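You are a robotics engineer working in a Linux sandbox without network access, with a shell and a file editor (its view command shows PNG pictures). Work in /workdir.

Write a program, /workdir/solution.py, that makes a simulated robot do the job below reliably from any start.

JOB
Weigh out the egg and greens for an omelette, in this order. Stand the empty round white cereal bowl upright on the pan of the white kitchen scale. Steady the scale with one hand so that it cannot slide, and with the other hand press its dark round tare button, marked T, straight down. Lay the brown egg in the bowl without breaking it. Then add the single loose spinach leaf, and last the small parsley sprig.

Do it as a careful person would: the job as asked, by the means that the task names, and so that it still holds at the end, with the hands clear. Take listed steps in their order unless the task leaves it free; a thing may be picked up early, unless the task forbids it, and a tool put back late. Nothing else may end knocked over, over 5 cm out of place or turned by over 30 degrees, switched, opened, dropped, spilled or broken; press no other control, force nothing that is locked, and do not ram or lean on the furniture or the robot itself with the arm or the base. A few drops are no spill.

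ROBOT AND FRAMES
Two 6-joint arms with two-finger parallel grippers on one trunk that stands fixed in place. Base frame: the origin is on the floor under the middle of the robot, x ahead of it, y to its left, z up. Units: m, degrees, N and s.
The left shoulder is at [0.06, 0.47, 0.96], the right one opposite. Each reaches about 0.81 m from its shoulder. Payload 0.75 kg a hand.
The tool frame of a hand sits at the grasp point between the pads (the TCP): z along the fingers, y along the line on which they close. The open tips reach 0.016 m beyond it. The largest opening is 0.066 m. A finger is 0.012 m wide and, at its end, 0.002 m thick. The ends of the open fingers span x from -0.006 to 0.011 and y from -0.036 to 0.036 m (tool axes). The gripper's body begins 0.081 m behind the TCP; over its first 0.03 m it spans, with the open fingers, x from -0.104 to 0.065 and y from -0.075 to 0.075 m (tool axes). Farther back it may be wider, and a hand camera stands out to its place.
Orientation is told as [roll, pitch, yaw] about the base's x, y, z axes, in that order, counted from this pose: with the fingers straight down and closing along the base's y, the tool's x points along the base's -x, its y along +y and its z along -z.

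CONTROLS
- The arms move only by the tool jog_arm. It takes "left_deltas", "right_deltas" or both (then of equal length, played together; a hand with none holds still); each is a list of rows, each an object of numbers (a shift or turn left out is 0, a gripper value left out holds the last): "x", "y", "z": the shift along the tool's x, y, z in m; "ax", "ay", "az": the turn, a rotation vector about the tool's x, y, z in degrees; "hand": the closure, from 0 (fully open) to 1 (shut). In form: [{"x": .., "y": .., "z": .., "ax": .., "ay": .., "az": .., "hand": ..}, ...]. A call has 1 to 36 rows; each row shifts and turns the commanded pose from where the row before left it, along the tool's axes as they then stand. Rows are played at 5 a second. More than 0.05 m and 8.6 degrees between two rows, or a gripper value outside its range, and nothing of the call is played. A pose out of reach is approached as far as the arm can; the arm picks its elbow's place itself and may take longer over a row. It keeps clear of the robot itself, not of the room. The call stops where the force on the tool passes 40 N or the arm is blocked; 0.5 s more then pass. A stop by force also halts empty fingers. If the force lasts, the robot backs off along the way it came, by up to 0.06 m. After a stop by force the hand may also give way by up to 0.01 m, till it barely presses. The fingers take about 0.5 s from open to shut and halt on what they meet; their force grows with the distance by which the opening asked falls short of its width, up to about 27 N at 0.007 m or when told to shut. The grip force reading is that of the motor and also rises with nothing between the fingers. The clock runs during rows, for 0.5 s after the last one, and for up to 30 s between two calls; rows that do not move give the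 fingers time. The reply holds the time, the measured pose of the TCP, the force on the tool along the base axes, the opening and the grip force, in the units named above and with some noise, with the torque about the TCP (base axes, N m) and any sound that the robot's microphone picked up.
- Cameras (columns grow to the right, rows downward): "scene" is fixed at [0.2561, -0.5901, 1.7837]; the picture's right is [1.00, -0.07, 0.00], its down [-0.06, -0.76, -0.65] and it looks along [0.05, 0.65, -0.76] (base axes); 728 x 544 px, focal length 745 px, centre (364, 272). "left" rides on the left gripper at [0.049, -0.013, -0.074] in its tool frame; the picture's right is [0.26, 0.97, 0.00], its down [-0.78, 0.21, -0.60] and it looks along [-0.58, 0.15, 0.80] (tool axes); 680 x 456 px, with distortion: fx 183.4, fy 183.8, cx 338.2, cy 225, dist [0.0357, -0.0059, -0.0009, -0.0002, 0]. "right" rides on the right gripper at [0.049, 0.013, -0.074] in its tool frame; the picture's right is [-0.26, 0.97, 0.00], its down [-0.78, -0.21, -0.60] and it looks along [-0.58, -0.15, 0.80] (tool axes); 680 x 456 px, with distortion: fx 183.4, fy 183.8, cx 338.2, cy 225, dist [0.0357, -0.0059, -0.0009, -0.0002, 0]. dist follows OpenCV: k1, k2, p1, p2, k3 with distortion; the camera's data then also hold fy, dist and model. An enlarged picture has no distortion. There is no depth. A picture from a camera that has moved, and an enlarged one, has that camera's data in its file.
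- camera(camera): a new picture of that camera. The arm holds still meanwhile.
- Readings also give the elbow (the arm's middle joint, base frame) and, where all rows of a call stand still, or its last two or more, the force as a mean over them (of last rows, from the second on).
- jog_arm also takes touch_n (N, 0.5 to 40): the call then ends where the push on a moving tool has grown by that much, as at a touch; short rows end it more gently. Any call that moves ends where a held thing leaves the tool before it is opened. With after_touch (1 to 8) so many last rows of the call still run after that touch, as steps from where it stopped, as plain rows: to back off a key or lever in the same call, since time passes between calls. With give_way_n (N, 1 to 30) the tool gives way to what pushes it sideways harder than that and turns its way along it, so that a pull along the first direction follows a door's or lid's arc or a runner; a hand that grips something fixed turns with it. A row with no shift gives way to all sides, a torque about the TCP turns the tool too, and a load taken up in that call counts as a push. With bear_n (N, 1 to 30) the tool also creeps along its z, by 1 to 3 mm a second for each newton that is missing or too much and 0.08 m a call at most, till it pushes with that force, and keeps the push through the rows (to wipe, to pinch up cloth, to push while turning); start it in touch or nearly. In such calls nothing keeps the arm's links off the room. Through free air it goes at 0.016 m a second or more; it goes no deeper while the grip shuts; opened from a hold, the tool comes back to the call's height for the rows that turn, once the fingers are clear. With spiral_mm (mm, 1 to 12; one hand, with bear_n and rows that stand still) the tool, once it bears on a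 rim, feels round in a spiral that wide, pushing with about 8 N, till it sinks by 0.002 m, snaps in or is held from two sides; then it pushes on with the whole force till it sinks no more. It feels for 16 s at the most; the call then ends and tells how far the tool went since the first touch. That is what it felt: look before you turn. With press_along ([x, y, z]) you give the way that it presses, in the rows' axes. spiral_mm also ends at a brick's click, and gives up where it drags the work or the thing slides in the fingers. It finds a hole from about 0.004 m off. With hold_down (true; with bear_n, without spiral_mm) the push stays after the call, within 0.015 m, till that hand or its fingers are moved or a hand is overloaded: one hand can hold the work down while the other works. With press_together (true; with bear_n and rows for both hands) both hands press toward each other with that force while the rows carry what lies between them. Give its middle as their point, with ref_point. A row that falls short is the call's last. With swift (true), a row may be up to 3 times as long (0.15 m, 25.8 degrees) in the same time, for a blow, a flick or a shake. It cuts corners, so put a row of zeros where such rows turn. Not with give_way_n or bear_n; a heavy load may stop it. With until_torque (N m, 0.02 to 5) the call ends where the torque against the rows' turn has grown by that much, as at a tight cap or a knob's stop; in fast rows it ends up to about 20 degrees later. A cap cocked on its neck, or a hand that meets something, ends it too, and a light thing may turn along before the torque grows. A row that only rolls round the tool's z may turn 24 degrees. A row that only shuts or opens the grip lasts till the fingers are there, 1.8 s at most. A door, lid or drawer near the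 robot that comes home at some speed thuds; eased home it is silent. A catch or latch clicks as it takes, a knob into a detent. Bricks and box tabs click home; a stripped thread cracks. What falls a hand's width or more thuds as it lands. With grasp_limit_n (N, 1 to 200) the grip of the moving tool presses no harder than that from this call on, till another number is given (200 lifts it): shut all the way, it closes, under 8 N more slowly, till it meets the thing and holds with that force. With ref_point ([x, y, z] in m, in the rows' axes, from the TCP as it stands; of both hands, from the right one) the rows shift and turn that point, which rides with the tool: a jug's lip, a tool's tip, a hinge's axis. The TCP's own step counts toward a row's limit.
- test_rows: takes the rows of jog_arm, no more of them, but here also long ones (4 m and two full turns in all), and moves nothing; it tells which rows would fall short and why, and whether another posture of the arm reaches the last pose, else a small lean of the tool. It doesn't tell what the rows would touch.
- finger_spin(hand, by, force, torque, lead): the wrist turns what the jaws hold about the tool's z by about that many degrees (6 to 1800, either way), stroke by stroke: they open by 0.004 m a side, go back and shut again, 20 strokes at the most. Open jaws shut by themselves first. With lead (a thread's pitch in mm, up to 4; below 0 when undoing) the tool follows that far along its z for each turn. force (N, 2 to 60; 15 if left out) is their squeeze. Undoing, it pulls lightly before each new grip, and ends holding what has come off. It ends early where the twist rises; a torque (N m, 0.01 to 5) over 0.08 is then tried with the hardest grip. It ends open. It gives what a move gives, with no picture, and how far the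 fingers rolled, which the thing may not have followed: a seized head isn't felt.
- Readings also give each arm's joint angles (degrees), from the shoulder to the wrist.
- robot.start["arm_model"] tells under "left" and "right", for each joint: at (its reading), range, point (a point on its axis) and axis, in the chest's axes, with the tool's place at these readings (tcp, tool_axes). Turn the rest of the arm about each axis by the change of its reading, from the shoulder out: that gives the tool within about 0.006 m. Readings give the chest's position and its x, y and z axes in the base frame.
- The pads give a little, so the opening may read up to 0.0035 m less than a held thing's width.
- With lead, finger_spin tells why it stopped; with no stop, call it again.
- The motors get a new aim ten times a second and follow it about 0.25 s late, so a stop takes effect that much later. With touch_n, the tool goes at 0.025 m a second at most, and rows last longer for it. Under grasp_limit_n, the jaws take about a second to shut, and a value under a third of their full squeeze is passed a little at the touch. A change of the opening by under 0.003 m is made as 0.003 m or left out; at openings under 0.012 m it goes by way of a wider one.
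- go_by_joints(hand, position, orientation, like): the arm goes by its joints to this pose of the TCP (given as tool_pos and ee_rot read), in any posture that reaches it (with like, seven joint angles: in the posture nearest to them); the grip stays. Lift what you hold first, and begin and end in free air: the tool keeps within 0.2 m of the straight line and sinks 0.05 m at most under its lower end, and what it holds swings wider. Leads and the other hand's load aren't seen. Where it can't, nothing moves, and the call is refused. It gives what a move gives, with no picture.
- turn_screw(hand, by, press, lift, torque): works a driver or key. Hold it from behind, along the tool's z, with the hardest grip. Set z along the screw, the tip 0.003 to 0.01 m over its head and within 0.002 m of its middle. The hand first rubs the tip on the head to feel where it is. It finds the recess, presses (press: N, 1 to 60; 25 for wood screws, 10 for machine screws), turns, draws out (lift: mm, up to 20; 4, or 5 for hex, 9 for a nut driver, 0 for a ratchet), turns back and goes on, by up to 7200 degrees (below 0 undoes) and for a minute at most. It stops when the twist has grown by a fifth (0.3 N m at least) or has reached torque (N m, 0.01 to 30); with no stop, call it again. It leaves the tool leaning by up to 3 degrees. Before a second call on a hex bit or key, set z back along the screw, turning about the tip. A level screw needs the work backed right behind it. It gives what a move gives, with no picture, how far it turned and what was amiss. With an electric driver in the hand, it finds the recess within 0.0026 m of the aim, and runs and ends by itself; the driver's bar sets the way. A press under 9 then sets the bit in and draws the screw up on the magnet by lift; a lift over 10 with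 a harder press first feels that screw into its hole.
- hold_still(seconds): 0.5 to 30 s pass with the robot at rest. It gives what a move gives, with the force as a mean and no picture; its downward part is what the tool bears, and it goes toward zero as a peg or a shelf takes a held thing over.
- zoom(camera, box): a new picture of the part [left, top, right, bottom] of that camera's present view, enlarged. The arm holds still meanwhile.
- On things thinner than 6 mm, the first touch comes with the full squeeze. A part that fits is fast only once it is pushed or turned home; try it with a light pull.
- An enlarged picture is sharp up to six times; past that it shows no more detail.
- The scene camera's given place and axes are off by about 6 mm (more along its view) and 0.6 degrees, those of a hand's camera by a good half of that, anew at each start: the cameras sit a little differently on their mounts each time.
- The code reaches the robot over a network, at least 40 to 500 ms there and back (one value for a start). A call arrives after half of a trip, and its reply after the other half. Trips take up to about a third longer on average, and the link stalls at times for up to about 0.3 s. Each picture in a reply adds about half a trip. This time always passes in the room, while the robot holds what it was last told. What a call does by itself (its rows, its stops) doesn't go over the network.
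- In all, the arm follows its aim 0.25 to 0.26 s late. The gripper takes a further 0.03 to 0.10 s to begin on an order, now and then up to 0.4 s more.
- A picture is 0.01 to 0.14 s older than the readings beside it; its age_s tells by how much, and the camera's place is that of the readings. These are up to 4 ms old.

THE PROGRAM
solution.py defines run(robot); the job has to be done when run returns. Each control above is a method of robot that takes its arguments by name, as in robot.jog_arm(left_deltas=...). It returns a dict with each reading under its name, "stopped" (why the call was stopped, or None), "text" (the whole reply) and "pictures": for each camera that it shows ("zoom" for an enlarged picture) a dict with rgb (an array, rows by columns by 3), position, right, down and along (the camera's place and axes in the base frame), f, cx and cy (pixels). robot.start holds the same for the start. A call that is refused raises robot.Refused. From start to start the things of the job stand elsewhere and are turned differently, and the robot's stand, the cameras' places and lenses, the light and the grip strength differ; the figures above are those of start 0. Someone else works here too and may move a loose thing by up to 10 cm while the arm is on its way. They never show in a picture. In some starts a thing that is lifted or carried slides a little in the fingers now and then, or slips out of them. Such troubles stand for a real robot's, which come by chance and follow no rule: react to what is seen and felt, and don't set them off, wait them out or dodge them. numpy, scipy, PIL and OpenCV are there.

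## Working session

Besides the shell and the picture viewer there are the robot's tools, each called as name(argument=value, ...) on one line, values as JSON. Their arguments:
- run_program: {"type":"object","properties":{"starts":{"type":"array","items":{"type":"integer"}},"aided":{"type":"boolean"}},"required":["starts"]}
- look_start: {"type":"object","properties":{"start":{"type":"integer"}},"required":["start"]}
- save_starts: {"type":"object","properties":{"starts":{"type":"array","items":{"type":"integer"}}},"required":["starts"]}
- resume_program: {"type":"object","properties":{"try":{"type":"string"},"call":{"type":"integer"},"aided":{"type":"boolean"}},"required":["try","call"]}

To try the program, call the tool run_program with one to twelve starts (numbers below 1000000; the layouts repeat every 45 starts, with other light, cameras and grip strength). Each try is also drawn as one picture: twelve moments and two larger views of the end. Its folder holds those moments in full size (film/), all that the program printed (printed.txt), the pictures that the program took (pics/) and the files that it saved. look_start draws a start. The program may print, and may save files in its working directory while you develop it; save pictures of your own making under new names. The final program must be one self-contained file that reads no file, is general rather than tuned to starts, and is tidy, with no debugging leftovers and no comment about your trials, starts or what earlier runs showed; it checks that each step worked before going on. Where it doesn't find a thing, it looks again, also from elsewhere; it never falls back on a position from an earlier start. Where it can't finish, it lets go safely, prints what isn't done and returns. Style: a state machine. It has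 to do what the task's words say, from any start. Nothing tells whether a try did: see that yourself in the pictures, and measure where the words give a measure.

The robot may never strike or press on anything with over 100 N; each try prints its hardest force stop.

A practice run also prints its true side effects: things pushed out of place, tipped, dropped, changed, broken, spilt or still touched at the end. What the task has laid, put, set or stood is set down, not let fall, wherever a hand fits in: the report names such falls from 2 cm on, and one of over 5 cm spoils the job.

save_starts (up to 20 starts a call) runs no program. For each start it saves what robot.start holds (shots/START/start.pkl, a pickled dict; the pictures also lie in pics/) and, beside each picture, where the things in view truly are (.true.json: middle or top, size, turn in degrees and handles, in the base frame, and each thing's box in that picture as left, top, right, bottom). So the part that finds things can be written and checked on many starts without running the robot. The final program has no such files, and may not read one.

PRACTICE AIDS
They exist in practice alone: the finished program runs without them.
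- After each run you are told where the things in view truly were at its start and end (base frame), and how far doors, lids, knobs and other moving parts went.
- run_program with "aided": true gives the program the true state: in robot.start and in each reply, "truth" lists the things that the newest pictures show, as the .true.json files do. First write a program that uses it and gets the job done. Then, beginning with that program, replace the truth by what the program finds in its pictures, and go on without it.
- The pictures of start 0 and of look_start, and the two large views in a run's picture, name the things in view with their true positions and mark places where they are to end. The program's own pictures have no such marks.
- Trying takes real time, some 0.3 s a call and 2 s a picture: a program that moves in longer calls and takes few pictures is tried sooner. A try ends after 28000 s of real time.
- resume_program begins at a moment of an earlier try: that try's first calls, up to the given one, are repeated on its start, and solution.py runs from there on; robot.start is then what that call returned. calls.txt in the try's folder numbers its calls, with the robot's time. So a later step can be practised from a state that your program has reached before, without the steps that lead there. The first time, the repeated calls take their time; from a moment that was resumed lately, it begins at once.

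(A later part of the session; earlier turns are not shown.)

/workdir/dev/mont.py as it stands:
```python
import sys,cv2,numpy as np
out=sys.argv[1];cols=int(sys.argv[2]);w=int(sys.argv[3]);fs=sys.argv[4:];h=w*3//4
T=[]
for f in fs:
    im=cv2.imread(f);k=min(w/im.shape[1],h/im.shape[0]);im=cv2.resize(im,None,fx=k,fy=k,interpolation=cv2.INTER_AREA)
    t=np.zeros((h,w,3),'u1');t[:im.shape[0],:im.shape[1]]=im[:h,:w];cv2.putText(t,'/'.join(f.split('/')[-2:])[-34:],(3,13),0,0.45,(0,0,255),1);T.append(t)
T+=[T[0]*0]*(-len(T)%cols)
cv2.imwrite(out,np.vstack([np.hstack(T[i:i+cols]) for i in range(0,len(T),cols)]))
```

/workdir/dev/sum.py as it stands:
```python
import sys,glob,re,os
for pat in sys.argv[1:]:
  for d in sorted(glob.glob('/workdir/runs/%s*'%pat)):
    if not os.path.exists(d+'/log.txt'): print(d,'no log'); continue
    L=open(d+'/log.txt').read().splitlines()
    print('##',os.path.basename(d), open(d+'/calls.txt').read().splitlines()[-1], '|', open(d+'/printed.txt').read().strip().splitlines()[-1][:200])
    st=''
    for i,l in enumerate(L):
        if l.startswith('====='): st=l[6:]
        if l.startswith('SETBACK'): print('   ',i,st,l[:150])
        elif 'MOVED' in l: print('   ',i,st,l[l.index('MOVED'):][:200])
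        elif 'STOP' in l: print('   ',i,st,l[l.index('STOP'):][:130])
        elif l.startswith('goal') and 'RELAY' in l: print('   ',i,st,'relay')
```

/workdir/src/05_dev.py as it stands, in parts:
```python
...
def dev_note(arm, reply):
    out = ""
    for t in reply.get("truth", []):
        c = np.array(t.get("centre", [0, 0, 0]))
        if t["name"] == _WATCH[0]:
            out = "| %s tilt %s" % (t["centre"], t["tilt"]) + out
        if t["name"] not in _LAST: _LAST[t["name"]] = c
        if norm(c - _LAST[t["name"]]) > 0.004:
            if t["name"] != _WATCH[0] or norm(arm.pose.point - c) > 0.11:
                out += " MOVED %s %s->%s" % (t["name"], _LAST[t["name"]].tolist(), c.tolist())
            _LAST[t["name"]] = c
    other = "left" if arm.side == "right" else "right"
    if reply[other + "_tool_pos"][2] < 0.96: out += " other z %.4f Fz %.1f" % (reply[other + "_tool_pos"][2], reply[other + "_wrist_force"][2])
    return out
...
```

run_program(starts=[1,3,4,6,7,8], aided=true)

```text
start 1: the program ran to its end; ended at 270 s after 196 calls; force stops 0; side effects: none; picture: runs/015_start1/film.png
truly, at the start (base frame, m): cereal bowl middle [0.424, 0.247, 0.934], turned -85.0 degrees; kitchen scale pan top [0.491, 0.004, 0.918], turned -133.0 degrees; kitchen scale middle [0.478, 0.016, 0.909], turned -133.0 degrees; kitchen scale tare button middle [0.378, 0.034, 0.919], slid to -0.0 (shut 0.0, open 0.002); egg middle [0.442, -0.151, 0.919], turned 153.0 degrees; spinach leaf middle [0.291, -0.237, 0.904], turned -170.0 degrees; parsley sprig middle [0.28, 0.133, 0.921], turned 92.0 degrees; top right island drawer middle [0.477, 0.02, 0.779], slid to 0.0 (shut 0.0, open 0.475)
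truly, at the end (base frame, m): cereal bowl middle [0.48, 0.003, 0.952], turned -99.0 degrees; kitchen scale pan top [0.491, 0.004, 0.918], turned -133.0 degrees; kitchen scale middle [0.478, 0.016, 0.909], turned -133.0 degrees; kitchen scale tare button middle [0.378, 0.034, 0.919], slid to -0.0 (shut 0.0, open 0.002); egg middle [0.485, 0.023, 0.945], turned 140.0 degrees; spinach leaf middle [0.456, 0.007, 0.948], turned -79.0 degrees; parsley sprig middle [0.474, -0.002, 0.967], turned 72.0 degrees; china garlic spoon middle [0.585, 0.645, 0.916], turned -59.0 degrees; square dinner plate middle [0.659, 0.452, 0.914], turned -83.0 degrees; china salt spoon middle [0.636, 0.669, 0.916], turned -57.0 degrees
truly, parts that move: kitchen scale tare button slides from 0 (shut) to 2 (open) mm: -0 at the start, -0 to 2 on the way, -0 at the end; top right island drawer slides from 0 (shut) to 475 (open) mm: 0 at the start, 0 to 0 on the way, 0 at the end; dial turns from 0 (shut) to 355 (open) degrees: 0 at the start, 0 to 0 on the way, 0 at the end; second right island drawer slides from 0 (shut) to 475 (open) mm: 0 at the start, 0 to 0 on the way, 0 at the end
While standing the bowl on the scale: the right hand did not see the scale where it was expected.
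While adding the spinach leaf: the right arm was stopped.
All done.

start 3: the program ran to its end; ended at 277 s after 135 calls; force stops 0; side effects: none; picture: runs/015_start3/film.png
truly, at the start (base frame, m): cereal bowl middle [0.361, 0.276, 0.934], turned -88.0 degrees; kitchen scale pan top [0.465, 0.014, 0.918], turned 1.0 degrees; kitchen scale middle [0.465, -0.004, 0.909], turned 1.0 degrees; kitchen scale tare button middle [0.522, -0.089, 0.919], slid to -0.0 (shut 0.0, open 0.002); egg middle [0.518, -0.227, 0.919], turned -180.0 degrees; spinach leaf middle [0.257, -0.143, 0.904], turned 112.0 degrees; parsley sprig middle [0.292, 0.057, 0.921], turned 114.0 degrees; top right island drawer middle [0.477, 0.02, 0.779], slid to 0.0 (shut 0.0, open 0.475)
truly, at the end (base frame, m): cereal bowl middle [0.459, 0.012, 0.952], turned -102.0 degrees; kitchen scale pan top [0.465, 0.014, 0.918], turned 1.0 degrees; kitchen scale middle [0.465, -0.004, 0.909], turned 1.0 degrees; kitchen scale tare button middle [0.522, -0.089, 0.919], slid to -0.0 (shut 0.0, open 0.002); egg middle [0.468, 0.017, 0.945], turned 135.0 degrees; spinach leaf middle [0.449, -0.009, 0.946], turned -11.0 degrees; parsley sprig middle [0.47, 0.032, 0.984], turned -148.0 degrees; china garlic spoon middle [0.585, 0.645, 0.916], turned -59.0 degrees; square dinner plate middle [0.659, 0.453, 0.914], turned -83.0 degrees; china salt spoon middle [0.635, 0.669, 0.916], turned -57.0 degrees
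truly, parts that move: kitchen scale tare button slides from 0 (shut) to 2 (open) mm: -0 at the start, -0 to 2 on the way, -0 at the end; top right island drawer slides from 0 (shut) to 475 (open) mm: 0 at the start, 0 to 0 on the way, 0 at the end; dial turns from 0 (shut) to 355 (open) degrees: 0 at the start, 0 to 0 on the way, 0 at the end; second right island drawer slides from 0 (shut) to 475 (open) mm: 0 at the start, 0 to 0 on the way, 0 at the end
While adding the parsley sprig: the left arm was stopped.
All done.

start 4: the program ran to its end; ended at 221 s after 148 calls; force stops 0; side effects: none; picture: runs/015_start4/film.png
truly, at the start (base frame, m): cereal bowl middle [0.43, 0.2, 0.934], turned -90.0 degrees; kitchen scale pan top [0.459, 0.004, 0.918], turned -91.0 degrees; kitchen scale middle [0.441, 0.004, 0.909], turned -91.0 degrees; kitchen scale tare button middle [0.354, -0.05, 0.919], slid to -0.0 (shut 0.0, open 0.002); egg middle [0.441, -0.146, 0.919], turned -98.0 degrees; spinach leaf middle [0.294, -0.184, 0.904], turned 23.0 degrees; parsley sprig middle [0.262, 0.209, 0.921], turned 12.0 degrees; top right island drawer middle [0.477, 0.02, 0.779], slid to 0.0 (shut 0.0, open 0.475)
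truly, at the end (base frame, m): cereal bowl middle [0.453, -0.008, 0.952], turned -96.0 degrees; kitchen scale pan top [0.459, 0.004, 0.918], turned -91.0 degrees; kitchen scale middle [0.441, 0.004, 0.909], turned -91.0 degrees; kitchen scale tare button middle [0.354, -0.05, 0.919], slid to -0.0 (shut 0.0, open 0.002); egg middle [0.457, -0.007, 0.945], turned -47.0 degrees; spinach leaf middle [0.431, 0.001, 0.946], turned 81.0 degrees; parsley sprig middle [0.47, -0.019, 0.975], turned 26.0 degrees; square dinner plate middle [0.659, 0.453, 0.914], turned -83.0 degrees; china salt spoon middle [0.635, 0.669, 0.916], turned -57.0 degrees
truly, parts that move: kitchen scale tare button slides from 0 (shut) to 2 (open) mm: -0 at the start, -0 to 1.8 on the way, -0 at the end; top right island drawer slides from 0 (shut) to 475 (open) mm: 0 at the start, 0 to 0 on the way, 0 at the end; dial turns from 0 (shut) to 355 (open) degrees: 0 at the start, 0 to 0 on the way, 0 at the end; second right island drawer slides from 0 (shut) to 475 (open) mm: 0 at the start, 0 to 0 on the way, 0 at the end
All done.

start 6: the program ran to its end; ended at 395 s after 210 calls; force stops 0; side effects: none; picture: runs/015_start6/film.png
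truly, at the start (base frame, m): cereal bowl middle [0.417, 0.344, 0.934], turned 1.0 degrees; kitchen scale pan top [0.451, 0.1, 0.918], turned 93.0 degrees; kitchen scale middle [0.469, 0.101, 0.909], turned 93.0 degrees; kitchen scale tare button middle [0.552, 0.16, 0.919], slid to -0.0 (shut 0.0, open 0.002); egg middle [0.422, -0.044, 0.919], turned 178.0 degrees; spinach leaf middle [0.269, -0.109, 0.904], turned 16.0 degrees; parsley sprig middle [0.271, 0.308, 0.921], turned -72.0 degrees
truly, at the end (base frame, m): cereal bowl middle [0.451, 0.101, 0.952], turned -24.0 degrees; kitchen scale pan top [0.451, 0.1, 0.918], turned 93.0 degrees; kitchen scale middle [0.469, 0.101, 0.909], turned 93.0 degrees; kitchen scale tare button middle [0.552, 0.16, 0.919], slid to -0.0 (shut 0.0, open 0.002); egg middle [0.434, 0.086, 0.945], turned -103.0 degrees; spinach leaf middle [0.439, 0.119, 0.942], turned 106.0 degrees; parsley sprig middle [0.455, 0.092, 0.959], turned -160.0 degrees; square dinner plate middle [0.659, 0.553, 0.914], turned -83.0 degrees; china garlic spoon middle [0.585, 0.745, 0.916], turned -59.0 degrees
truly, parts that move: kitchen scale tare button slides from 0 (shut) to 2 (open) mm: -0 at the start, -0 to 1.7 on the way, -0 at the end; top right island drawer slides from 0 (shut) to 475 (open) mm: 0 at the start, 0 to 0 on the way, 0 at the end; dial turns from 0 (shut) to 355 (open) degrees: 0 at the start, 0 to 0 on the way, 0 at the end; second right island drawer slides from 0 (shut) to 475 (open) mm: 0 at the start, 0 to 0 on the way, 0 at the end
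While adding the spinach leaf: the left arm was stopped.
While adding the spinach leaf: it slipped from the fingers.
While adding the spinach leaf: the fingers did not get hold of it.
While adding the spinach leaf: the fingers did not get hold of it.
All done.

start 7: the program ran to its end; ended at 272 s after 177 calls; force stops 0; side effects: none; picture: runs/015_start7/film.png
truly, at the start (base frame, m): cereal bowl middle [0.359, 0.38, 0.934], turned 10.0 degrees; kitchen scale pan top [0.424, 0.013, 0.918], turned 91.0 degrees; kitchen scale middle [0.442, 0.013, 0.909], turned 91.0 degrees; kitchen scale tare button middle [0.527, 0.069, 0.919], slid to -0.0 (shut 0.0, open 0.002); egg middle [0.423, -0.131, 0.919], turned -50.0 degrees; spinach leaf middle [0.264, -0.144, 0.904], turned -45.0 degrees; parsley sprig middle [0.392, 0.201, 0.921], turned -32.0 degrees; top right island drawer middle [0.477, 0.07, 0.779], slid to 0.0 (shut 0.0, open 0.475)
truly, at the end (base frame, m): cereal bowl middle [0.418, 0.004, 0.952], turned -22.0 degrees; kitchen scale pan top [0.424, 0.013, 0.918], turned 91.0 degrees; kitchen scale middle [0.442, 0.013, 0.909], turned 91.0 degrees; kitchen scale tare button middle [0.527, 0.069, 0.919], slid to -0.0 (shut 0.0, open 0.002); egg middle [0.418, 0.002, 0.945], turned -50.0 degrees; spinach leaf middle [0.393, 0.006, 0.946], turned -102.0 degrees; parsley sprig middle [0.397, 0.025, 0.973], turned -178.0 degrees; square dinner plate middle [0.659, 0.503, 0.914], turned -83.0 degrees
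truly, parts that move: kitchen scale tare button slides from 0 (shut) to 2 (open) mm: -0 at the start, -0 to 0.7 on the way, -0 at the end; top right island drawer slides from 0 (shut) to 475 (open) mm: 0 at the start, 0 to 0 on the way, 0 at the end; dial turns from 0 (shut) to 355 (open) degrees: 0 at the start, 0 to 0 on the way, 0 at the end; second right island drawer slides from 0 (shut) to 475 (open) mm: 0 at the start, 0 to 0 on the way, 0 at the end; third right island drawer slides from 0 (shut) to 475 (open) mm: 0 at the start, 0 to 0 on the way, 0 at the end
While adding the spinach leaf: it slipped from the fingers.
While adding the spinach leaf: the right arm was stopped.
All done.

start 8: the program ran to its end; ended at 227 s after 147 calls; force stops 0; side effects: none; picture: runs/015_start8/film.png
truly, at the start (base frame, m): cereal bowl middle [0.312, 0.237, 0.934], turned 106.0 degrees; kitchen scale pan top [0.468, -0.06, 0.918], turned -90.0 degrees; kitchen scale middle [0.45, -0.06, 0.909], turned -90.0 degrees; kitchen scale tare button middle [0.364, -0.115, 0.919], slid to -0.0 (shut 0.0, open 0.002); egg middle [0.55, -0.242, 0.919], turned 147.0 degrees; spinach leaf middle [0.305, -0.309, 0.904], turned -173.0 degrees; parsley sprig middle [0.276, -0.023, 0.921], turned -85.0 degrees; top right island drawer middle [0.477, -0.03, 0.779], slid to 0.0 (shut 0.0, open 0.475)
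truly, at the end (base frame, m): cereal bowl middle [0.476, -0.066, 0.952], turned 99.0 degrees; kitchen scale pan top [0.468, -0.06, 0.918], turned -90.0 degrees; kitchen scale middle [0.45, -0.06, 0.909], turned -90.0 degrees; kitchen scale tare button middle [0.364, -0.115, 0.919], slid to -0.0 (shut 0.0, open 0.002); egg middle [0.488, -0.056, 0.945], turned 132.0 degrees; spinach leaf middle [0.456, -0.054, 0.945], turned -107.0 degrees; parsley sprig middle [0.463, -0.099, 0.964], turned -146.0 degrees; china garlic spoon middle [0.585, 0.595, 0.916], turned -59.0 degrees; square dinner plate middle [0.659, 0.403, 0.914], turned -83.0 degrees; china salt spoon middle [0.635, 0.619, 0.916], turned -57.0 degrees
truly, parts that move: kitchen scale tare button slides from 0 (shut) to 2 (open) mm: -0 at the start, -0 to 2 on the way, -0 at the end; top right island drawer slides from 0 (shut) to 475 (open) mm: 0 at the start, 0 to 0 on the way, 0 at the end; dial turns from 0 (shut) to 355 (open) degrees: 0 at the start, 0 to 0 on the way, 0 at the end; second right island drawer slides from 0 (shut) to 475 (open) mm: 0 at the start, 0 to 0 on the way, 0 at the end
While adding the parsley sprig: the right arm was stopped.
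While adding the parsley sprig: it slipped from the fingers.
All done.
```

```bash
cd /workdir && python3 dev/sum.py 015
```

```text
## 015_start1 196 270.1 s jog_arm | All done.
    40 CALIBRATE cereal bowl SETBACK the right hand did not see the scale where it was expected
    85 LOOK cereal bowl MOVED tomato [0.844, 0.295, 0.954]->[0.855, 0.215, 0.948]
    188 TARE cereal bowl MOVED cereal bowl [0.485, -0.003, 0.953]->[0.48, 0.005, 0.952]
    302 PICK spinach leaf STOP stopped in row 3 (right hand): the held thing left the tool; the commanded pose is now the measured one | [0.294, -0.231, 0.9
    303 PICK spinach leaf SETBACK the right arm was stopped
    429 PLACE parsley sprig MOVED egg [0.486, 0.015, 0.945]->[0.486, 0.02, 0.945]
    433 PLACE parsley sprig MOVED spinach leaf [0.463, -0.003, 0.953]->[0.462, 0.001, 0.949]
    436 PLACE parsley sprig MOVED spinach leaf [0.462, 0.001, 0.949]->[0.457, 0.004, 0.948]
## 015_start3 135 276.6 s jog_arm | All done.
    307 PLACE parsley sprig MOVED spinach leaf [0.45, -0.005, 0.955]->[0.449, -0.01, 0.946]
    308 PLACE parsley sprig SETBACK the left arm was stopped
## 015_start4 148 221.3 s jog_arm | All done.
    39 LOOK cereal bowl MOVED tomato [0.844, 0.296, 0.954]->[0.855, 0.215, 0.948]
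    45 PICK cereal bowl MOVED tomato [0.855, 0.215, 0.948]->[0.844, 0.296, 0.954] MOVED tomato [0.844, 0.296, 0.954]->[0.855, 0.215, 0.948]
    102 TARE cereal bowl MOVED tomato [0.855, 0.215, 0.948]->[0.844, 0.296, 0.954]
    104 TARE cereal bowl MOVED tomato [0.844, 0.296, 0.954]->[0.855, 0.215, 0.948] MOVED tomato [0.855, 0.215, 0.948]->[0.844, 0.296, 0.954]
    106 TARE cereal bowl MOVED tomato [0.844, 0.296, 0.954]->[0.855, 0.215, 0.948] MOVED tomato [0.855, 0.215, 0.948]->[0.844, 0.296, 0.954]
    108 TARE cereal bowl MOVED tomato [0.844, 0.296, 0.954]->[0.855, 0.215, 0.948] MOVED tomato [0.855, 0.215, 0.948]->[0.844, 0.296, 0.954]
    111 TARE cereal bowl MOVED tomato [0.844, 0.296, 0.954]->[0.855, 0.215, 0.948] MOVED tomato [0.855, 0.215, 0.948]->[0.844, 0.296, 0.954] other z 0.9396 Fz 5.6
    115 TARE cereal bowl MOVED tomato [0.844, 0.296, 0.954]->[0.855, 0.215, 0.948] MOVED tomato [0.855, 0.215, 0.948]->[0.844, 0.296, 0.954] other z 0.9356 Fz -1.5
    117 TARE cereal bowl MOVED tomato [0.844, 0.296, 0.954]->[0.855, 0.215, 0.948] MOVED tomato [0.855, 0.215, 0.948]->[0.844, 0.296, 0.954] other z 0.9356 Fz -0.7
    119 TARE cereal bowl MOVED tomato [0.844, 0.296, 0.954]->[0.855, 0.215, 0.948] MOVED tomato [0.855, 0.215, 0.948]->[0.844, 0.296, 0.954] other z 0.9356 Fz -1.2
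    121 TARE cereal bowl MOVED tomato [0.844, 0.296, 0.954]->[0.855, 0.215, 0.948] MOVED tomato [0.855, 0.215, 0.948]->[0.844, 0.296, 0.954] other z 0.9356 Fz 0.4
    123 TARE cereal bowl MOVED tomato [0.844, 0.296, 0.954]->[0.855, 0.215, 0.948] MOVED tomato [0.855, 0.215, 0.948]->[0.844, 0.296, 0.954] other z 0.9356 Fz -0.2
    125 TARE cereal bowl MOVED tomato [0.844, 0.296, 0.954]->[0.855, 0.215, 0.948] MOVED tomato [0.855, 0.215, 0.948]->[0.844, 0.296, 0.954] other z 0.9355 Fz 0.3
    127 TARE cereal bowl MOVED tomato [0.844, 0.296, 0.954]->[0.855, 0.215, 0.948] MOVED tomato [0.855, 0.215, 0.948]->[0.844, 0.296, 0.954] other z 0.9354 Fz 0.2
    129 TARE cereal bowl MOVED tomato [0.844, 0.296, 0.954]->[0.855, 0.215, 0.948] MOVED tomato [0.855, 0.215, 0.948]->[0.844, 0.296, 0.954] other z 0.9353 Fz 1.0
    131 TARE cereal bowl MOVED tomato [0.844, 0.296, 0.954]->[0.855, 0.215, 0.948] MOVED tomato [0.855, 0.215, 0.948]->[0.844, 0.296, 0.954] other z 0.9352 Fz -0.6
    133 TARE cereal bowl MOVED tomato [0.844, 0.296, 0.954]->[0.855, 0.215, 0.948] MOVED tomato [0.855, 0.215, 0.948]->[0.844, 0.296, 0.954] other z 0.9351 Fz 0.7
    136 TARE cereal bowl MOVED tomato [0.844, 0.296, 0.954]->[0.855, 0.215, 0.948] MOVED tomato [0.855, 0.215, 0.948]->[0.844, 0.296, 0.954] other z 0.9348 Fz 0.6
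    138 TARE cereal bowl MOVED tomato [0.844, 0.296, 0.954]->[0.855, 0.215, 0.948] MOVED tomato [0.855, 0.215, 0.948]->[0.844, 0.296, 0.954]
    140 TARE cereal bowl MOVED tomato [0.844, 0.296, 0.954]->[0.855, 0.215, 0.948] MOVED tomato [0.855, 0.215, 0.948]->[0.844, 0.296, 0.954]
    142 TARE cereal bowl MOVED cereal bowl [0.46, -0.003, 0.953]->[0.453, -0.008, 0.952]
    341 PLACE parsley sprig MOVED spinach leaf [0.432, -0.003, 0.946]->[0.431, 0.001, 0.946]
## 015_start6 210 394.9 s jog_arm | All done.
    37 LOOK cereal bowl MOVED tomato [0.844, 0.396, 0.954]->[0.855, 0.315, 0.948]
    103 TARE cereal bowl MOVED tomato [0.855, 0.315, 0.948]->[0.844, 0.396, 0.954] other z 0.9374 Fz 3.2
    107 TARE cereal bowl MOVED tomato [0.844, 0.396, 0.954]->[0.855, 0.315, 0.948] MOVED tomato [0.855, 0.315, 0.948]->[0.844, 0.396, 0.954] other z 0.9374 Fz 7.0
    109 TARE cereal bowl MOVED tomato [0.844, 0.396, 0.954]->[0.855, 0.315, 0.948] MOVED tomato [0.855, 0.315, 0.948]->[0.844, 0.396, 0.954] other z 0.9374 Fz 8.6
    111 TARE cereal bowl MOVED tomato [0.844, 0.396, 0.954]->[0.855, 0.315, 0.948] MOVED tomato [0.855, 0.315, 0.948]->[0.844, 0.396, 0.954] other z 0.9374 Fz 8.6
    113 TARE cereal bowl MOVED tomato [0.844, 0.396, 0.954]->[0.855, 0.315, 0.948] MOVED tomato [0.855, 0.315, 0.948]->[0.844, 0.396, 0.954] other z 0.9374 Fz 3.9
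    115 TARE cereal bowl MOVED tomato [0.844, 0.396, 0.954]->[0.855, 0.315, 0.948] MOVED tomato [0.855, 0.315, 0.948]->[0.844, 0.396, 0.954] other z 0.9373 Fz 1.5
    117 TARE cereal bowl MOVED tomato [0.844, 0.396, 0.954]->[0.855, 0.315, 0.948] MOVED tomato [0.855, 0.315, 0.948]->[0.844, 0.396, 0.954] other z 0.9373 Fz 3.2
    120 TARE cereal bowl MOVED tomato [0.844, 0.396, 0.954]->[0.855, 0.315, 0.948] MOVED tomato [0.855, 0.315, 0.948]->[0.844, 0.396, 0.954] other z 0.9373 Fz 2.2
    122 TARE cereal bowl MOVED tomato [0.844, 0.396, 0.954]->[0.855, 0.315, 0.948] MOVED tomato [0.855, 0.315, 0.948]->[0.844, 0.396, 0.954]
    243 PICK spinach leaf STOP stopped in row 4 (left hand): the held thing left the tool; the commanded pose is now the measured one | [0.268, -0.113, 0.90
    244 PICK spinach leaf SETBACK the left arm was stopped
    249 PLACE spinach leaf SETBACK it slipped from the fingers
    301 PICK spinach leaf SETBACK the fingers did not get hold of it
    349 PICK spinach leaf SETBACK the fingers did not get hold of it
    403 PLACE spinach leaf MOVED tomato [0.844, 0.396, 0.954]->[0.855, 0.315, 0.948]
    467 PLACE parsley sprig MOVED cereal bowl [0.455, 0.099, 0.952]->[0.451, 0.101, 0.952] MOVED egg [0.438, 0.085, 0.946]->[0.434, 0.086, 0.945] MOVED spinach leaf [0.444, 0.11, 0.947]->[0.44, 0.112, 0.946]
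    468 PLACE parsley sprig MOVED spinach leaf [0.44, 0.112, 0.946]->[0.439, 0.119, 0.942]
## 015_start7 177 271.6 s jog_arm | All done.
    103 TARE cereal bowl MOVED tomato [0.855, 0.265, 0.948]->[0.844, 0.346, 0.954] other z 0.9384 Fz 0.7
    107 TARE cereal bowl MOVED tomato [0.844, 0.346, 0.954]->[0.855, 0.265, 0.948] MOVED tomato [0.855, 0.265, 0.948]->[0.844, 0.346, 0.954] other z 0.9384 Fz 1.7
    109 TARE cereal bowl MOVED tomato [0.844, 0.346, 0.954]->[0.855, 0.265, 0.948] MOVED tomato [0.855, 0.265, 0.948]->[0.844, 0.346, 0.954] other z 0.9384 Fz 3.5
    111 TARE cereal bowl MOVED tomato [0.844, 0.346, 0.954]->[0.855, 0.265, 0.948] MOVED tomato [0.855, 0.265, 0.948]->[0.844, 0.346, 0.954] other z 0.9384 Fz 3.2
    113 TARE cereal bowl MOVED tomato [0.844, 0.346, 0.954]->[0.855, 0.265, 0.948] MOVED tomato [0.855, 0.265, 0.948]->[0.844, 0.346, 0.954] other z 0.9384 Fz 3.5
    115 TARE cereal bowl MOVED tomato [0.844, 0.346, 0.954]->[0.855, 0.265, 0.948] MOVED tomato [0.855, 0.265, 0.948]->[0.844, 0.346, 0.954] other z 0.9384 Fz 3.4
    117 TARE cereal bowl MOVED tomato [0.844, 0.346, 0.954]->[0.855, 0.265, 0.948] MOVED tomato [0.855, 0.265, 0.948]->[0.844, 0.346, 0.954] other z 0.9384 Fz 4.4
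    119 TARE cereal bowl MOVED tomato [0.844, 0.346, 0.954]->[0.855, 0.265, 0.948] MOVED tomato [0.855, 0.265, 0.948]->[0.844, 0.346, 0.954] other z 0.9384 Fz 2.9
    121 TARE cereal bowl MOVED tomato [0.844, 0.346, 0.954]->[0.855, 0.265, 0.948] MOVED tomato [0.855, 0.265, 0.948]->[0.844, 0.346, 0.954] other z 0.9384 Fz 5.0
    123 TARE cereal bowl MOVED tomato [0.844, 0.346, 0.954]->[0.855, 0.265, 0.948] MOVED tomato [0.855, 0.265, 0.948]->[0.844, 0.346, 0.954] other z 0.9384 Fz 5.0
    125 TARE cereal bowl MOVED tomato [0.844, 0.346, 0.954]->[0.855, 0.265, 0.948] MOVED tomato [0.855, 0.265, 0.948]->[0.844, 0.346, 0.954] other z 0.9384 Fz 4.6
    128 TARE cereal bowl MOVED tomato [0.844, 0.346, 0.954]->[0.855, 0.265, 0.948] MOVED tomato [0.855, 0.265, 0.948]->[0.844, 0.346, 0.954] other z 0.9384 Fz 5.4
    130 TARE cereal bowl MOVED tomato [0.844, 0.346, 0.954]->[0.855, 0.265, 0.948] MOVED tomato [0.855, 0.265, 0.948]->[0.844, 0.346, 0.954]
    242 PLACE spinach leaf SETBACK it slipped from the fingers
    286 PICK spinach leaf STOP stopped in row 4 (right hand): the held thing left the tool; the commanded pose is now the measured one | [0.266, -0.142, 0.9
    287 PICK spinach leaf SETBACK the right arm was stopped
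    408 PLACE parsley sprig MOVED spinach leaf [0.397, 0.008, 0.946]->[0.393, 0.006, 0.946]
## 015_start8 147 226.8 s jog_arm | All done.
    8 CALIBRATE cereal bowl MOVED mushroom slice [0.659, 0.686, 0.955]->[0.667, 0.684, 0.962]
    10 CALIBRATE cereal bowl MOVED mushroom slice [0.667, 0.684, 0.962]->[0.659, 0.686, 0.955] MOVED mushroom slice [0.659, 0.686, 0.955]->[0.667, 0.684, 0.962]
    15 CALIBRATE cereal bowl MOVED mushroom slice [0.667, 0.684, 0.962]->[0.659, 0.686, 0.955] MOVED mushroom slice [0.659, 0.686, 0.955]->[0.667, 0.684, 0.962]
    21 CALIBRATE cereal bowl MOVED mushroom slice [0.667, 0.684, 0.962]->[0.659, 0.686, 0.955] MOVED mushroom slice [0.659, 0.686, 0.955]->[0.667, 0.684, 0.962]
    136 LOOK egg MOVED mushroom slice [0.667, 0.684, 0.962]->[0.659, 0.686, 0.955] MOVED mushroom slice [0.659, 0.686, 0.955]->[0.667, 0.684, 0.962]
    138 LOOK egg MOVED mushroom slice [0.667, 0.684, 0.962]->[0.659, 0.686, 0.955] MOVED mushroom slice [0.659, 0.686, 0.955]->[0.667, 0.684, 0.962]
    145 PICK egg MOVED mushroom slice [0.667, 0.684, 0.962]->[0.659, 0.686, 0.955]
    292 PLACE parsley sprig MOVED parsley sprig [0.276, -0.02, 0.953]->[0.335, -0.041, 0.932]
    293 PLACE parsley sprig SETBACK the right arm was stopped
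    298 PLACE parsley sprig SETBACK it slipped from the fingers
    338 PLACE parsley sprig MOVED spinach leaf [0.458, -0.078, 0.954]->[0.452, -0.076, 0.955]
    345 PLACE parsley sprig MOVED spinach leaf [0.452, -0.076, 0.955]->[0.454, -0.059, 0.945]
    346 PLACE parsley sprig MOVED spinach leaf [0.454, -0.059, 0.945]->[0.456, -0.054, 0.945]
```

```bash
cd /workdir && python3 - <<'EOF'
p='src/05_dev.py'; t=open(p).read()
t=t.replace('''        c = np.array(t.get("centre", [0, 0, 0]))
''','''        if t["name"] not in ("cereal bowl", "kitchen scale", "egg", "spinach leaf", "parsley sprig"): continue
        c = np.array(t.get("centre", [0, 0, 0]))
''')
open(p,'w').write(t)
EOF
cat > dev/show.py <<'EOF'
import sys,glob,re
d=glob.glob('/workdir/runs/%s'%sys.argv[1])[0]
L=open(d+'/log.txt').read().splitlines()
a,b=int(sys.argv[2]),int(sys.argv[3])
for i,l in enumerate(L[a:b+1],a):
    if l.startswith('     miss') and len(sys.argv)<5: continue
    l=re.sub(r' MOVED (tomato|mushroom slice) \S+ \S+ \S+ \S+ \S+','',l)
    l=re.sub(r'np\.float(32|64)\(([^)]*)\)',r'\2',l).replace('array','')
    l=re.sub(r'(\d\.\d{4})\d+',r'\1',l); l=re.sub(r'(\d\.\d)000 ',r'\1 ',l); l=re.sub(r' +',' ',l)
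    l=re.sub(r'stopped in row (\d+) \(\w+ hand\): ',r'r\1 ',l).replace('; the commanded pose is now the measured one','')
    print(i,l[:220])
EOF
python3 dev/show.py 015_start1 0 62; echo; python3 dev/show.py 015_start7 86 140
```

```text
0 ===== SURVEY cereal bowl
1 scale (Scale(xy=([0.4734, 0.0176]), angle=2.3894), 0.9739)
2 bowl [(0.8669, ([0.418 , 0.2485, 0.9 ]))]
3 food egg (([ 0.4379, -0.1485]), 64, 0.057, 0.041, True, 0.9)
4 food spinach leaf (([ 0.2835, -0.2315]), 163, 0.046, 0.037, True, 0.9)
5 food parsley sprig (([0.2848, 0.1125]), 172, 0.075, 0.034, False, 0.9)
6 ===== CALIBRATE cereal bowl
7 mount right None
8  jog left 4.3 12 [0.3206 0.472 1.149 ] L 0.469 F 15 9.2 o 0.0661 | [0.424, 0.247, 0.934] tilt 0
10  jog right 5.4 22 [ 0.2714 -0.09 1.1726] L 0.600 F 20 8.0 o 0.0661 | [0.424, 0.247, 0.934] tilt 0
12 mount right None
13  look right v001
14 sight right 0.1979 [-20.4053 -14.9774 12.406 ] [ 4.5909 0.3372 -0.1997]
15 mount right None
16  jog right 7.1 22 [ 0.2643 -0.1023 1.1835] L 0.598 F 32 18.7 o 0.0661 | [0.424, 0.247, 0.934] tilt 0
18 mount right None
19  look right v002
20 sight right 0.1935 [-18.0494 -12.0023 11.5763] [ 4.465 -1.0184 0.6313]
21 mount right None
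22  jog right 8.8 23 [ 0.2503 -0.1272 1.2155] L 0.594 F 18 10.2 o 0.0661 | [0.424, 0.247, 0.934] tilt 0
24 mount right None
25  look right v003
26 sight right 0.1932 [-13.1156 -7.8086 17.5159] [ 5.0466 2.2122 -0.5101]
27 mount right None
28  jog right 10.5 16 [ 0.2386 -0.149 1.2369] L 0.591 F 30 20.6 o 0.0661 | [0.424, 0.247, 0.934] tilt 0
30 mount right None
31  look right v004
32 sight right 0.2601 [-14.3151 -8.2929 8.7949] [ 1.5042 -0.9657 -0.6789]
33 mount right None
34  jog right 12.2 18 [ 0.225 -0.1737 1.2612] L 0.588 F 27 19.7 o 0.0661 | [0.424, 0.247, 0.934] tilt 0
36 mount right None
37  look right v005
38 sight right 0.6667 [ 6.5179 13.9855 12.6413] [ 2.1819 0.0078 -0.406 ]
39 calibrate right 0.7301 [ 0.6 0.6 -0. -1.1 1.4 -0.7] [-2.6993 -2.1789]
40 SETBACK the right hand did not see the scale where it was expected
41 ===== RECOVER cereal bowl
42 ===== SURVEY cereal bowl
43  jog right 13.6 20 [ 0.2147 -0.19 1.2684] L 0.587 F 12 6.7 o 0.0661 | [0.424, 0.247, 0.934] tilt 0
45  look scene v006
46 scale (Scale(xy=([0.4735, 0.0176]), angle=2.3895), 0.9660)
47 bowl [(0.9143, ([0.418 , 0.2485, 0.9 ]))]
48 food egg (([ 0.4377, -0.1487]), 64, 0.056, 0.041, True, 0.9)
49 food spinach leaf (([ 0.2836, -0.2315]), 163, 0.046, 0.037, True, 0.9)
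50 food parsley sprig (([0.2848, 0.1125]), 172, 0.075, 0.035, False, 0.9)
51 ===== CALIBRATE cereal bowl
52 mount right None
53  jog right 16.0 16 [ 0.2076 -0.2027 1.2737] L 0.583 F 24 18.7 o 0.0661 | [0.424, 0.247, 0.934] tilt 0
55 mount right None
56  look right v007
57 sight right 0.7143 [ 0.4795 -0.2656 0.4272] [0.1382 0.289 0.0686]
58 calibrate right 0.8329 [ 0.7 0.5 -0. -1.3 1.5 -0.7] [-3.4897 -1.3998]
59  jog right 17.4 19 [ 0.1976 -0.2195 1.288 ] L 0.582 F 13 10.3 o 0.0661 | [0.424, 0.247, 0.934] tilt 0
61 mount right None
62  look right v008

86 bowl [(0.8986, ([0.4154, 0.0098, 0.918 ]))]
87 ===== NEXT cereal bowl
88 ===== TARE cereal bowl
89 tare left cost 3.1 lean 20 L 0.568 roll -2 at [0.5246 0.0734 0.9389] open 0.000 right cost 1.2 lean 32 L 0.555 roll -105 at [ 0.5134 -0.0398 0.9346] open 0.000 127
90  jog left 63.2 18 [0.3122 0.4824 1.1486] L 0.467 F 15 8.3 o 0.0660 | [0.42, 0.005, 0.952] tilt 0
92  jog right 68.4 23 [ 0.5126 -0.0362 0.9771] L 0.552 F 11 -0.2 o 0.0 | [0.42, 0.005, 0.952] tilt 0
94  jog right 69.7 3 [ 0.5127 -0.0401 0.9516] L 0.552 F 4 3.7 o 0.0 | [0.42, 0.005, 0.952] tilt 0
96  jog right 70.9 2 [ 0.5142 -0.0396 0.9431] L 0.552 F 8 6.5 o 0.0 | [0.42, 0.005, 0.952] tilt 0
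98  jog right 71.6 1 [ 0.5141 -0.0403 0.9389] L 0.551 F 21 -1.3 o 0.0 | [0.42, 0.005, 0.952] tilt 0
100  jog right 72.4 1 [ 0.5142 -0.0402 0.9388] L 0.551 F 9 8.9 o 0.0 | [0.42, 0.005, 0.952] tilt 0
102 steady [ 0.8208 -0.4064 4.21 ]
103  jog left 77.1 20 [0.5245 0.0756 0.9927] L 0.572 F 26 -5.8 o 0.0330 | [0.42, 0.005, 0.952] tilt 0 other z 0.9384 Fz 0.7
105  look left v008
106 button [-0.8736 -0.3383]
107  jog left 78.6 4 [0.5236 0.0733 0.9595] L 0.571 F 10 0.2 o 0.0 | [0.42, 0.005, 0.952] tilt 0 other z 0.9384 Fz 1.7
109  jog left 79.5 2 [0.5247 0.0748 0.9483] L 0.572 F 24 -4.8 o 0.0 | [0.42, 0.005, 0.952] tilt 0 other z 0.9384 Fz 3.5
111  jog left 80.3 1 [0.5246 0.0747 0.9458] L 0.572 F 11 2.0 o 0.0 | [0.42, 0.005, 0.952] tilt 0 other z 0.9384 Fz 3.2
113  jog left 81.1 1 [0.5243 0.075 0.9412] L 0.572 F 27 -4.7 o 0.0 | [0.42, 0.005, 0.952] tilt 0 other z 0.9384 Fz 3.5
115  jog left 81.8 1 [0.5249 0.0744 0.94 ] L 0.572 F 11 6.7 o 0.0 | [0.42, 0.005, 0.952] tilt 0 other z 0.9384 Fz 3.4
117  jog left 82.6 1 [0.5248 0.0744 0.9393] L 0.573 F 26 -2.2 o 0.0 | [0.42, 0.005, 0.952] tilt 0 other z 0.9384 Fz 4.4
119  jog left 83.3 1 [0.5248 0.0743 0.9392] L 0.573 F 23 -1.7 o 0.0 | [0.42, 0.005, 0.952] tilt 0 other z 0.9384 Fz 2.9
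121  jog left 84.1 1 [0.5249 0.0743 0.9392] L 0.573 F 22 -1.6 o 0.0 | [0.42, 0.005, 0.952] tilt 0 other z 0.9384 Fz 5.0
123  jog left 84.8 1 [0.5249 0.0743 0.9392] L 0.573 F 20 -0.4 o 0.0 | [0.42, 0.005, 0.952] tilt 0 other z 0.9384 Fz 5.0
125  jog left 85.6 1 [0.5249 0.0742 0.9394] L 0.573 F 26 -2.8 o 0.0 | [0.42, 0.005, 0.952] tilt 0 other z 0.9384 Fz 4.6
127 pressed False [1.1436 1.168 0.4576]
128  jog left 87.3 6 [0.525 0.0746 0.9774] L 0.573 F 20 0.4 o 0.0 | [0.42, 0.005, 0.952] tilt 0 other z 0.9384 Fz 5.4
130  jog right 89.1 6 [ 0.5145 -0.0401 0.9749] L 0.552 F 16 -2.9 o 0.0 | [0.42, 0.005, 0.952] tilt 0
132  jog left 93.7 20 [0.3093 0.4852 1.1514] L 0.465 F 13 6.8 o 0.0 | [0.42, 0.005, 0.952] tilt 0
134  jog right 97.5 16 [ 0.4746 -0.0343 1.0709] L 0.561 F 14 -0.8 o 0.0660 | [0.42, 0.005, 0.952] tilt 0
136  look right v009
137 text 104.3678 187.8077 0.0085 0
138 ===== NEXT cereal bowl
139 ===== LOOK egg
140  jog right 99.3 6 [ 0.423 -0.1159 1.0607] L 0.566 F 20 -7.5 o 0.0660 | [0.423, -0.131, 0.919] tilt 98
```

```bash
cd /workdir && grep -h "^text\|^pressed\|^steady\|^button" runs/015_start*/log.txt | paste - - - - ; python3 dev/mont.py /tmp/m.png 3 420 runs/015_start7/v009.jpg runs/014_start5/v009.jpg runs/015_start8/v009.jpg runs/015_start6/v009.jpg runs/015_start4/v009.jpg runs/015_start3/v009.jpg; python3 - <<'EOF'
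import pickle
s=pickle.load(open('/workdir/shots/1/start.pkl','rb'))
for k in s:
    if 'right' in k: print(k,s[k])
EOF
python3 dev/show.py 015_start1 8 12 m
```

```text
steady [-3.4826 -0.8491 -7.7759]	button [0.4068 2.2852]	pressed True [ 0.7229  1.062  -4.742 ]	text 53.7996 171.4104 0.0275 0
steady [ 0.2196 -1.8625 -0.371 ]	button [ 1.1758 -0.6227]	pressed True [ 0.059  -1.2425  1.3211]	text 128.3074 135.9315 0.0390 0
steady [-0.466  -0.1478  7.1111]	button [0.5076 0.6221]	pressed True [ 2.1326 -0.5312 -6.5757]	text 41.6714 177.6112 0.0285 0
steady [ 1.0477  0.6795 -3.4618]	button [-2.4792  2.4717]	pressed True [ 0.1011  2.4501 -1.9501]	text 122.7863 191.9010 0.0130 0
steady [ 0.8208 -0.4064  4.21  ]	button [-0.8736 -0.3383]	pressed False [1.1436 1.168  0.4576]	text 104.3678 187.8077 0.0085 0
steady [-0.5738  0.5543 -2.2804]	button [-3.4122 -0.3931]	pressed True [-1.6096 -1.5017 -3.2804]	text 39.3517 153.3164 0.0285 0
right_tool_pos [0.281, -0.0725, 1.1535]
right_ee_rot [-0.5, 0.3, 0.1]
right_wrist_force [0.6, 1.6, 0.8]
right_ft_torque [-0.06, 0.06, 0.06]
right_opening 0.0661
right_grasp_force 0.1
right_joint angles [60.9, 32.4, 0.0, 22.7, 0.1, 125.5, 60.8]
right_elbow [0.163, -0.2862, 1.1811]
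8  jog left 4.3 12 [0.3206 0.472 1.149 ] L 0.469 F 15 9.2 o 0.0661 | [0.424, 0.247, 0.934] tilt 0
9  miss [-0.9 -0.25 0.03 0.62 -0.08 -0.62] drag [0.15 1. 0.35 0.2 0.25 0.2 ] [ 1. -1. 1. 1. -1. 1.]
10  jog right 5.4 22 [ 0.2714 -0.09 1.1726] L 0.600 F 20 8.0 o 0.0661 | [0.424, 0.247, 0.934] tilt 0
11  miss [-11.19 -16.15 32.85 -0.03 -47.05 -60.82] drag [0.15 1. 0.35 0.2 0.25 0.2 ] [-1. -1. 1. -0.4 -1. -1. ]
12 mount right None
```

View /tmp/m.png

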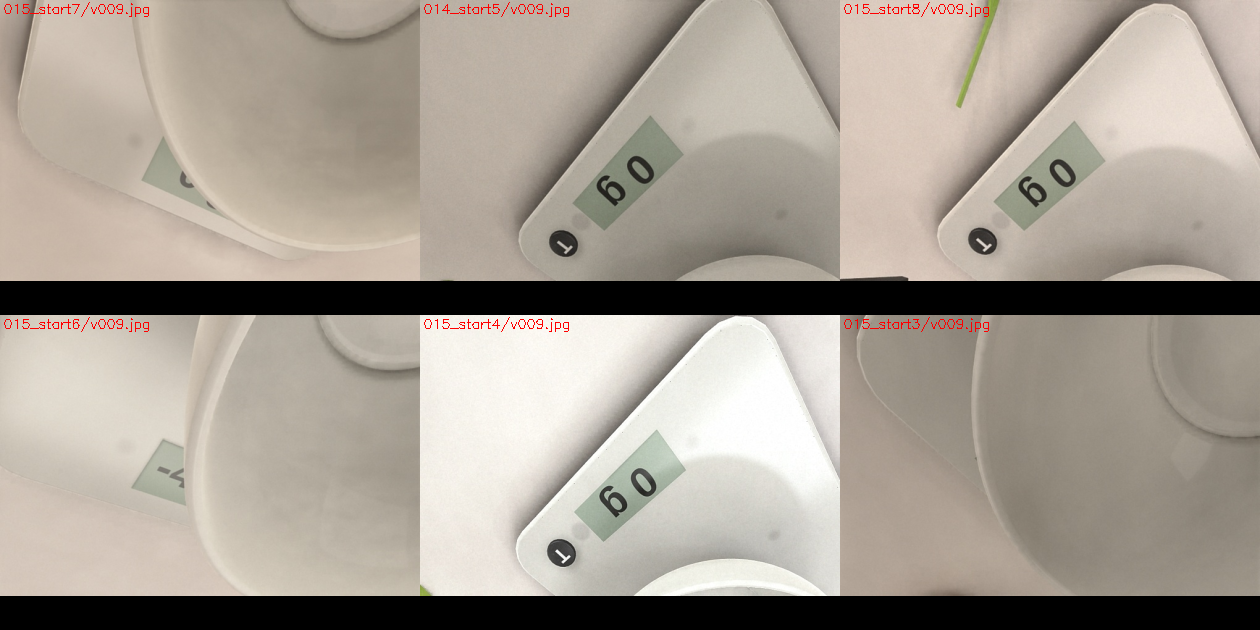

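```bash
cd /workdir && python3 dev/show.py 015_start6 84 132 | cut -c1-170; echo; python3 dev/show.py 015_start4 88 142 | cut -c1-170
```

```text
84 ===== TARE cereal bowl
85 tare left cost 2.2 lean 16 L 0.567 roll 14 at [0.5673 0.1625 0.9387] open 0.000 right cost 1.1 lean 24 L 0.556 roll 14 at [0.3876 0.0475 0.9361] open 0.000 445
86  jog left 61.0 15 [0.3281 0.4773 1.1482] L 0.467 F 15 8.9 o 0.0660 | [0.455, 0.099, 0.952] tilt 0
88  jog right 66.4 24 [0.3854 0.0475 0.9777] L 0.543 F 5 2.3 o 0.0 | [0.455, 0.099, 0.952] tilt 0
90  jog right 67.7 3 [0.3848 0.0473 0.9522] L 0.544 F 22 -3.6 o 0.0 | [0.455, 0.099, 0.952] tilt 0
92  jog right 68.8 2 [0.3875 0.0469 0.9435] L 0.545 F 22 -2.3 o 0.0 | [0.455, 0.099, 0.952] tilt 0
94  jog right 69.7 1 [0.3883 0.048 0.9399] L 0.545 F 22 -1.9 o 0.0 | [0.455, 0.099, 0.952] tilt 0
96  jog right 70.6 1 [0.3896 0.0475 0.9375] L 0.545 F 13 0.1 o 0.0 | [0.455, 0.099, 0.952] tilt 0
98  jog right 71.7 1 [0.3889 0.0486 0.9337] L 0.546 F 17 -1.5 o 0.0 | [0.455, 0.099, 0.952] tilt 0
100  jog right 72.6 1 [0.3886 0.0481 0.9326] L 0.546 F 14 3.4 o 0.0 | [0.455, 0.099, 0.952] tilt 0
102 steady [ 1.0477 0.6795 -3.4618]
103  jog left 77.1 18 [0.5633 0.1666 0.988 ] L 0.560 F 23 -4.6 o 0.0330 | [0.455, 0.099, 0.952] tilt 0 other z 0.9374 Fz 3.2
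105  look left v008
106 button [-2.4792 2.4717]
107  jog left 78.6 3 [0.567 0.1631 0.9613] L 0.562 F 25 -5.0 o 0.0 | [0.455, 0.099, 0.952] tilt 0 other z 0.9374 Fz 7.0
109  jog left 79.7 2 [0.5662 0.1674 0.9443] L 0.561 F 5 1.4 o 0.0 | [0.455, 0.099, 0.952] tilt 0 other z 0.9374 Fz 8.6
111  jog left 80.6 1 [0.5653 0.1677 0.9407] L 0.560 F 5 2.0 o 0.0 | [0.455, 0.099, 0.952] tilt 0 other z 0.9374 Fz 8.6
113  jog left 81.7 1 [0.5653 0.1675 0.9382] L 0.560 F 6 2.2 o 0.0 | [0.455, 0.099, 0.952] tilt 0 other z 0.9374 Fz 3.9
115  jog left 82.6 1 [0.565 0.1675 0.9367] L 0.560 F 23 -2.7 o 0.0 click | [0.455, 0.099, 0.952] tilt 0 other z 0.9373 Fz 1.5
117  jog left 83.4 1 [0.565 0.1674 0.9367] L 0.560 F 10 2.5 o 0.0 | [0.455, 0.099, 0.952] tilt 0 other z 0.9373 Fz 3.2
119 pressed True [ 0.1011 2.4501 -1.9501]
120  jog left 85.3 6 [0.5646 0.1681 0.9743] L 0.560 F 13 -3.0 o 0.0 | [0.455, 0.099, 0.952] tilt 0 other z 0.9373 Fz 2.2
122  jog right 87.2 6 [0.3898 0.0487 0.9767] L 0.546 F 14 -1.6 o 0.0 | [0.455, 0.099, 0.952] tilt 0
124  jog left 91.3 17 [0.3238 0.4802 1.1515] L 0.466 F 13 7.2 o 0.0 | [0.455, 0.099, 0.952] tilt 0
126  jog right 93.4 7 [0.4969 0.0328 1.0456] L 0.564 F 25 -5.2 o 0.0660 | [0.455, 0.099, 0.952] tilt 0
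128  look right v009
129 text 122.7863 191.9010 0.0130 0
130 ===== NEXT cereal bowl
131 ===== LOOK egg
132  jog right 95.6 6 [ 0.4211 -0.0558 1.0591] L 0.566 F 8 -3.9 o 0.0660 | [0.422, -0.044, 0.919] tilt 98

89 ===== LOOK cereal bowl
90  jog right 50.1 20 [ 0.2325 -0.1707 1.2251] L 0.582 F 30 20.4 o 0.0660 | [0.461, -0.004, 0.952] tilt 0
92  jog left 53.6 14 [0.4124 0.0434 1.117 ] L 0.568 F 29 -14.2 o 0.0658 | [0.461, -0.004, 0.952] tilt 0
94  look left v007
95 scale (Scale(xy=([0.4133, 0.0321]), angle=3.5197), 0.1616)
96 bowl [(0.5844, ([ 0.4588, -0.0048, 0.918 ]))]
97 ===== NEXT cereal bowl
98 ===== TARE cereal bowl
99 tare right cost 2.1 lean 4 L 0.532 roll -45 at [ 0.3533 -0.0463 0.9373] open 0.000 left cost 1.9 lean 40 L 0.557 roll 64 at [0.5383 0.0619 0.9357] open 0.000 454
100  jog right 55.9 18 [ 0.2298 -0.1758 1.2289] L 0.581 F 29 20.2 o 0.0660 | [0.461, -0.004, 0.952] tilt 0
102  jog left 58.5 10 [0.539 0.0635 0.9828] L 0.566 F 15 1.0 o 0.0 | [0.461, -0.004, 0.952] tilt 0
104  jog left 59.7 3 [0.5384 0.0597 0.9587] L 0.567 F 22 -1.6 o 0.0 | [0.461, -0.004, 0.952] tilt 0
106  jog left 61.0 3 [0.5374 0.062 0.9432] L 0.567 F 18 -1.7 o 0.0 | [0.461, -0.004, 0.952] tilt 0
108  jog left 61.8 1 [0.5378 0.0618 0.9428] L 0.567 F 8 7.0 o 0.0 | [0.461, -0.004, 0.952] tilt 0
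110 steady [-0.466 -0.1478 7.1111]
111  jog right 63.1 21 [ 0.2263 -0.1821 1.2312] L 0.578 F 30 21.6 o 0.0330 | [0.461, -0.004, 0.952] tilt 0 other z 0.9396 Fz 5.6
113  look right v008
114 button [0.5076 0.6221]
115  jog right 69.8 28 [ 0.3527 -0.046 0.9736] L 0.536 F 4 3.5 o 0.0 | [0.461, -0.004, 0.952] tilt 0 other z 0.9356 Fz -1.5
117  jog right 71.0 3 [ 0.3557 -0.0456 0.9455] L 0.536 F 15 -1.0 o 0.0 | [0.461, -0.004, 0.952] tilt 0 other z 0.9356 Fz -0.7
119  jog right 71.8 1 [ 0.3553 -0.0462 0.9427] L 0.536 F 12 0.0 o 0.0 | [0.461, -0.004, 0.952] tilt 0 other z 0.9356 Fz -1.2
121  jog right 72.6 1 [ 0.3552 -0.0459 0.938 ] L 0.536 F 19 -1.8 o 0.0 | [0.461, -0.004, 0.952] tilt 0 other z 0.9356 Fz 0.4
123  jog right 73.5 1 [ 0.3557 -0.0467 0.9345] L 0.536 F 24 -4.5 o 0.0 | [0.461, -0.004, 0.952] tilt 0 other z 0.9356 Fz -0.2
125  jog right 74.3 1 [ 0.356 -0.0464 0.9344] L 0.536 F 10 1.8 o 0.0 | [0.461, -0.004, 0.952] tilt 0 other z 0.9355 Fz 0.3
127  jog right 75.1 1 [ 0.3559 -0.0464 0.9322] L 0.536 F 6 3.9 o 0.0 | [0.461, -0.004, 0.952] tilt 0 other z 0.9354 Fz 0.2
129  jog right 75.9 1 [ 0.3558 -0.0462 0.9314] L 0.536 F 15 1.5 o 0.0 click | [0.461, -0.004, 0.952] tilt 0 other z 0.9353 Fz 1.0
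131  jog right 76.8 1 [ 0.3559 -0.0461 0.9313] L 0.536 F 6 4.1 o 0.0 | [0.461, -0.004, 0.952] tilt 0 other z 0.9352 Fz -0.6
133  jog right 77.6 1 [ 0.356 -0.0462 0.9307] L 0.536 F 7 4.7 o 0.0 | [0.461, -0.004, 0.952] tilt 0 other z 0.9351 Fz 0.7
135 pressed True [ 2.1326 -0.5312 -6.5757]
136  jog right 79.4 6 [ 0.3572 -0.0465 0.9891] L 0.537 F 11 -3.0 o 0.0 | [0.461, -0.004, 0.952] tilt 0 other z 0.9348 Fz 0.6
138  jog left 81.2 6 [0.5371 0.0623 0.9878] L 0.567 F 25 0.1 o 0.0 | [0.461, -0.004, 0.952] tilt 0
140  jog right 85.7 19 [ 0.3134 -0.4821 1.1491] L 0.467 F 15 8.6 o 0.0 | [0.461, -0.004, 0.952] tilt 0
142  jog left 88.5 11 [0.3359 0.0297 1.0812] L 0.560 F 27 8.7 o 0.0660 | [0.453, -0.008, 0.952] tilt 0 MOVED cereal bowl [0.46, -0.003, 0.953]->[0.453, -0.008, 0.952]
```

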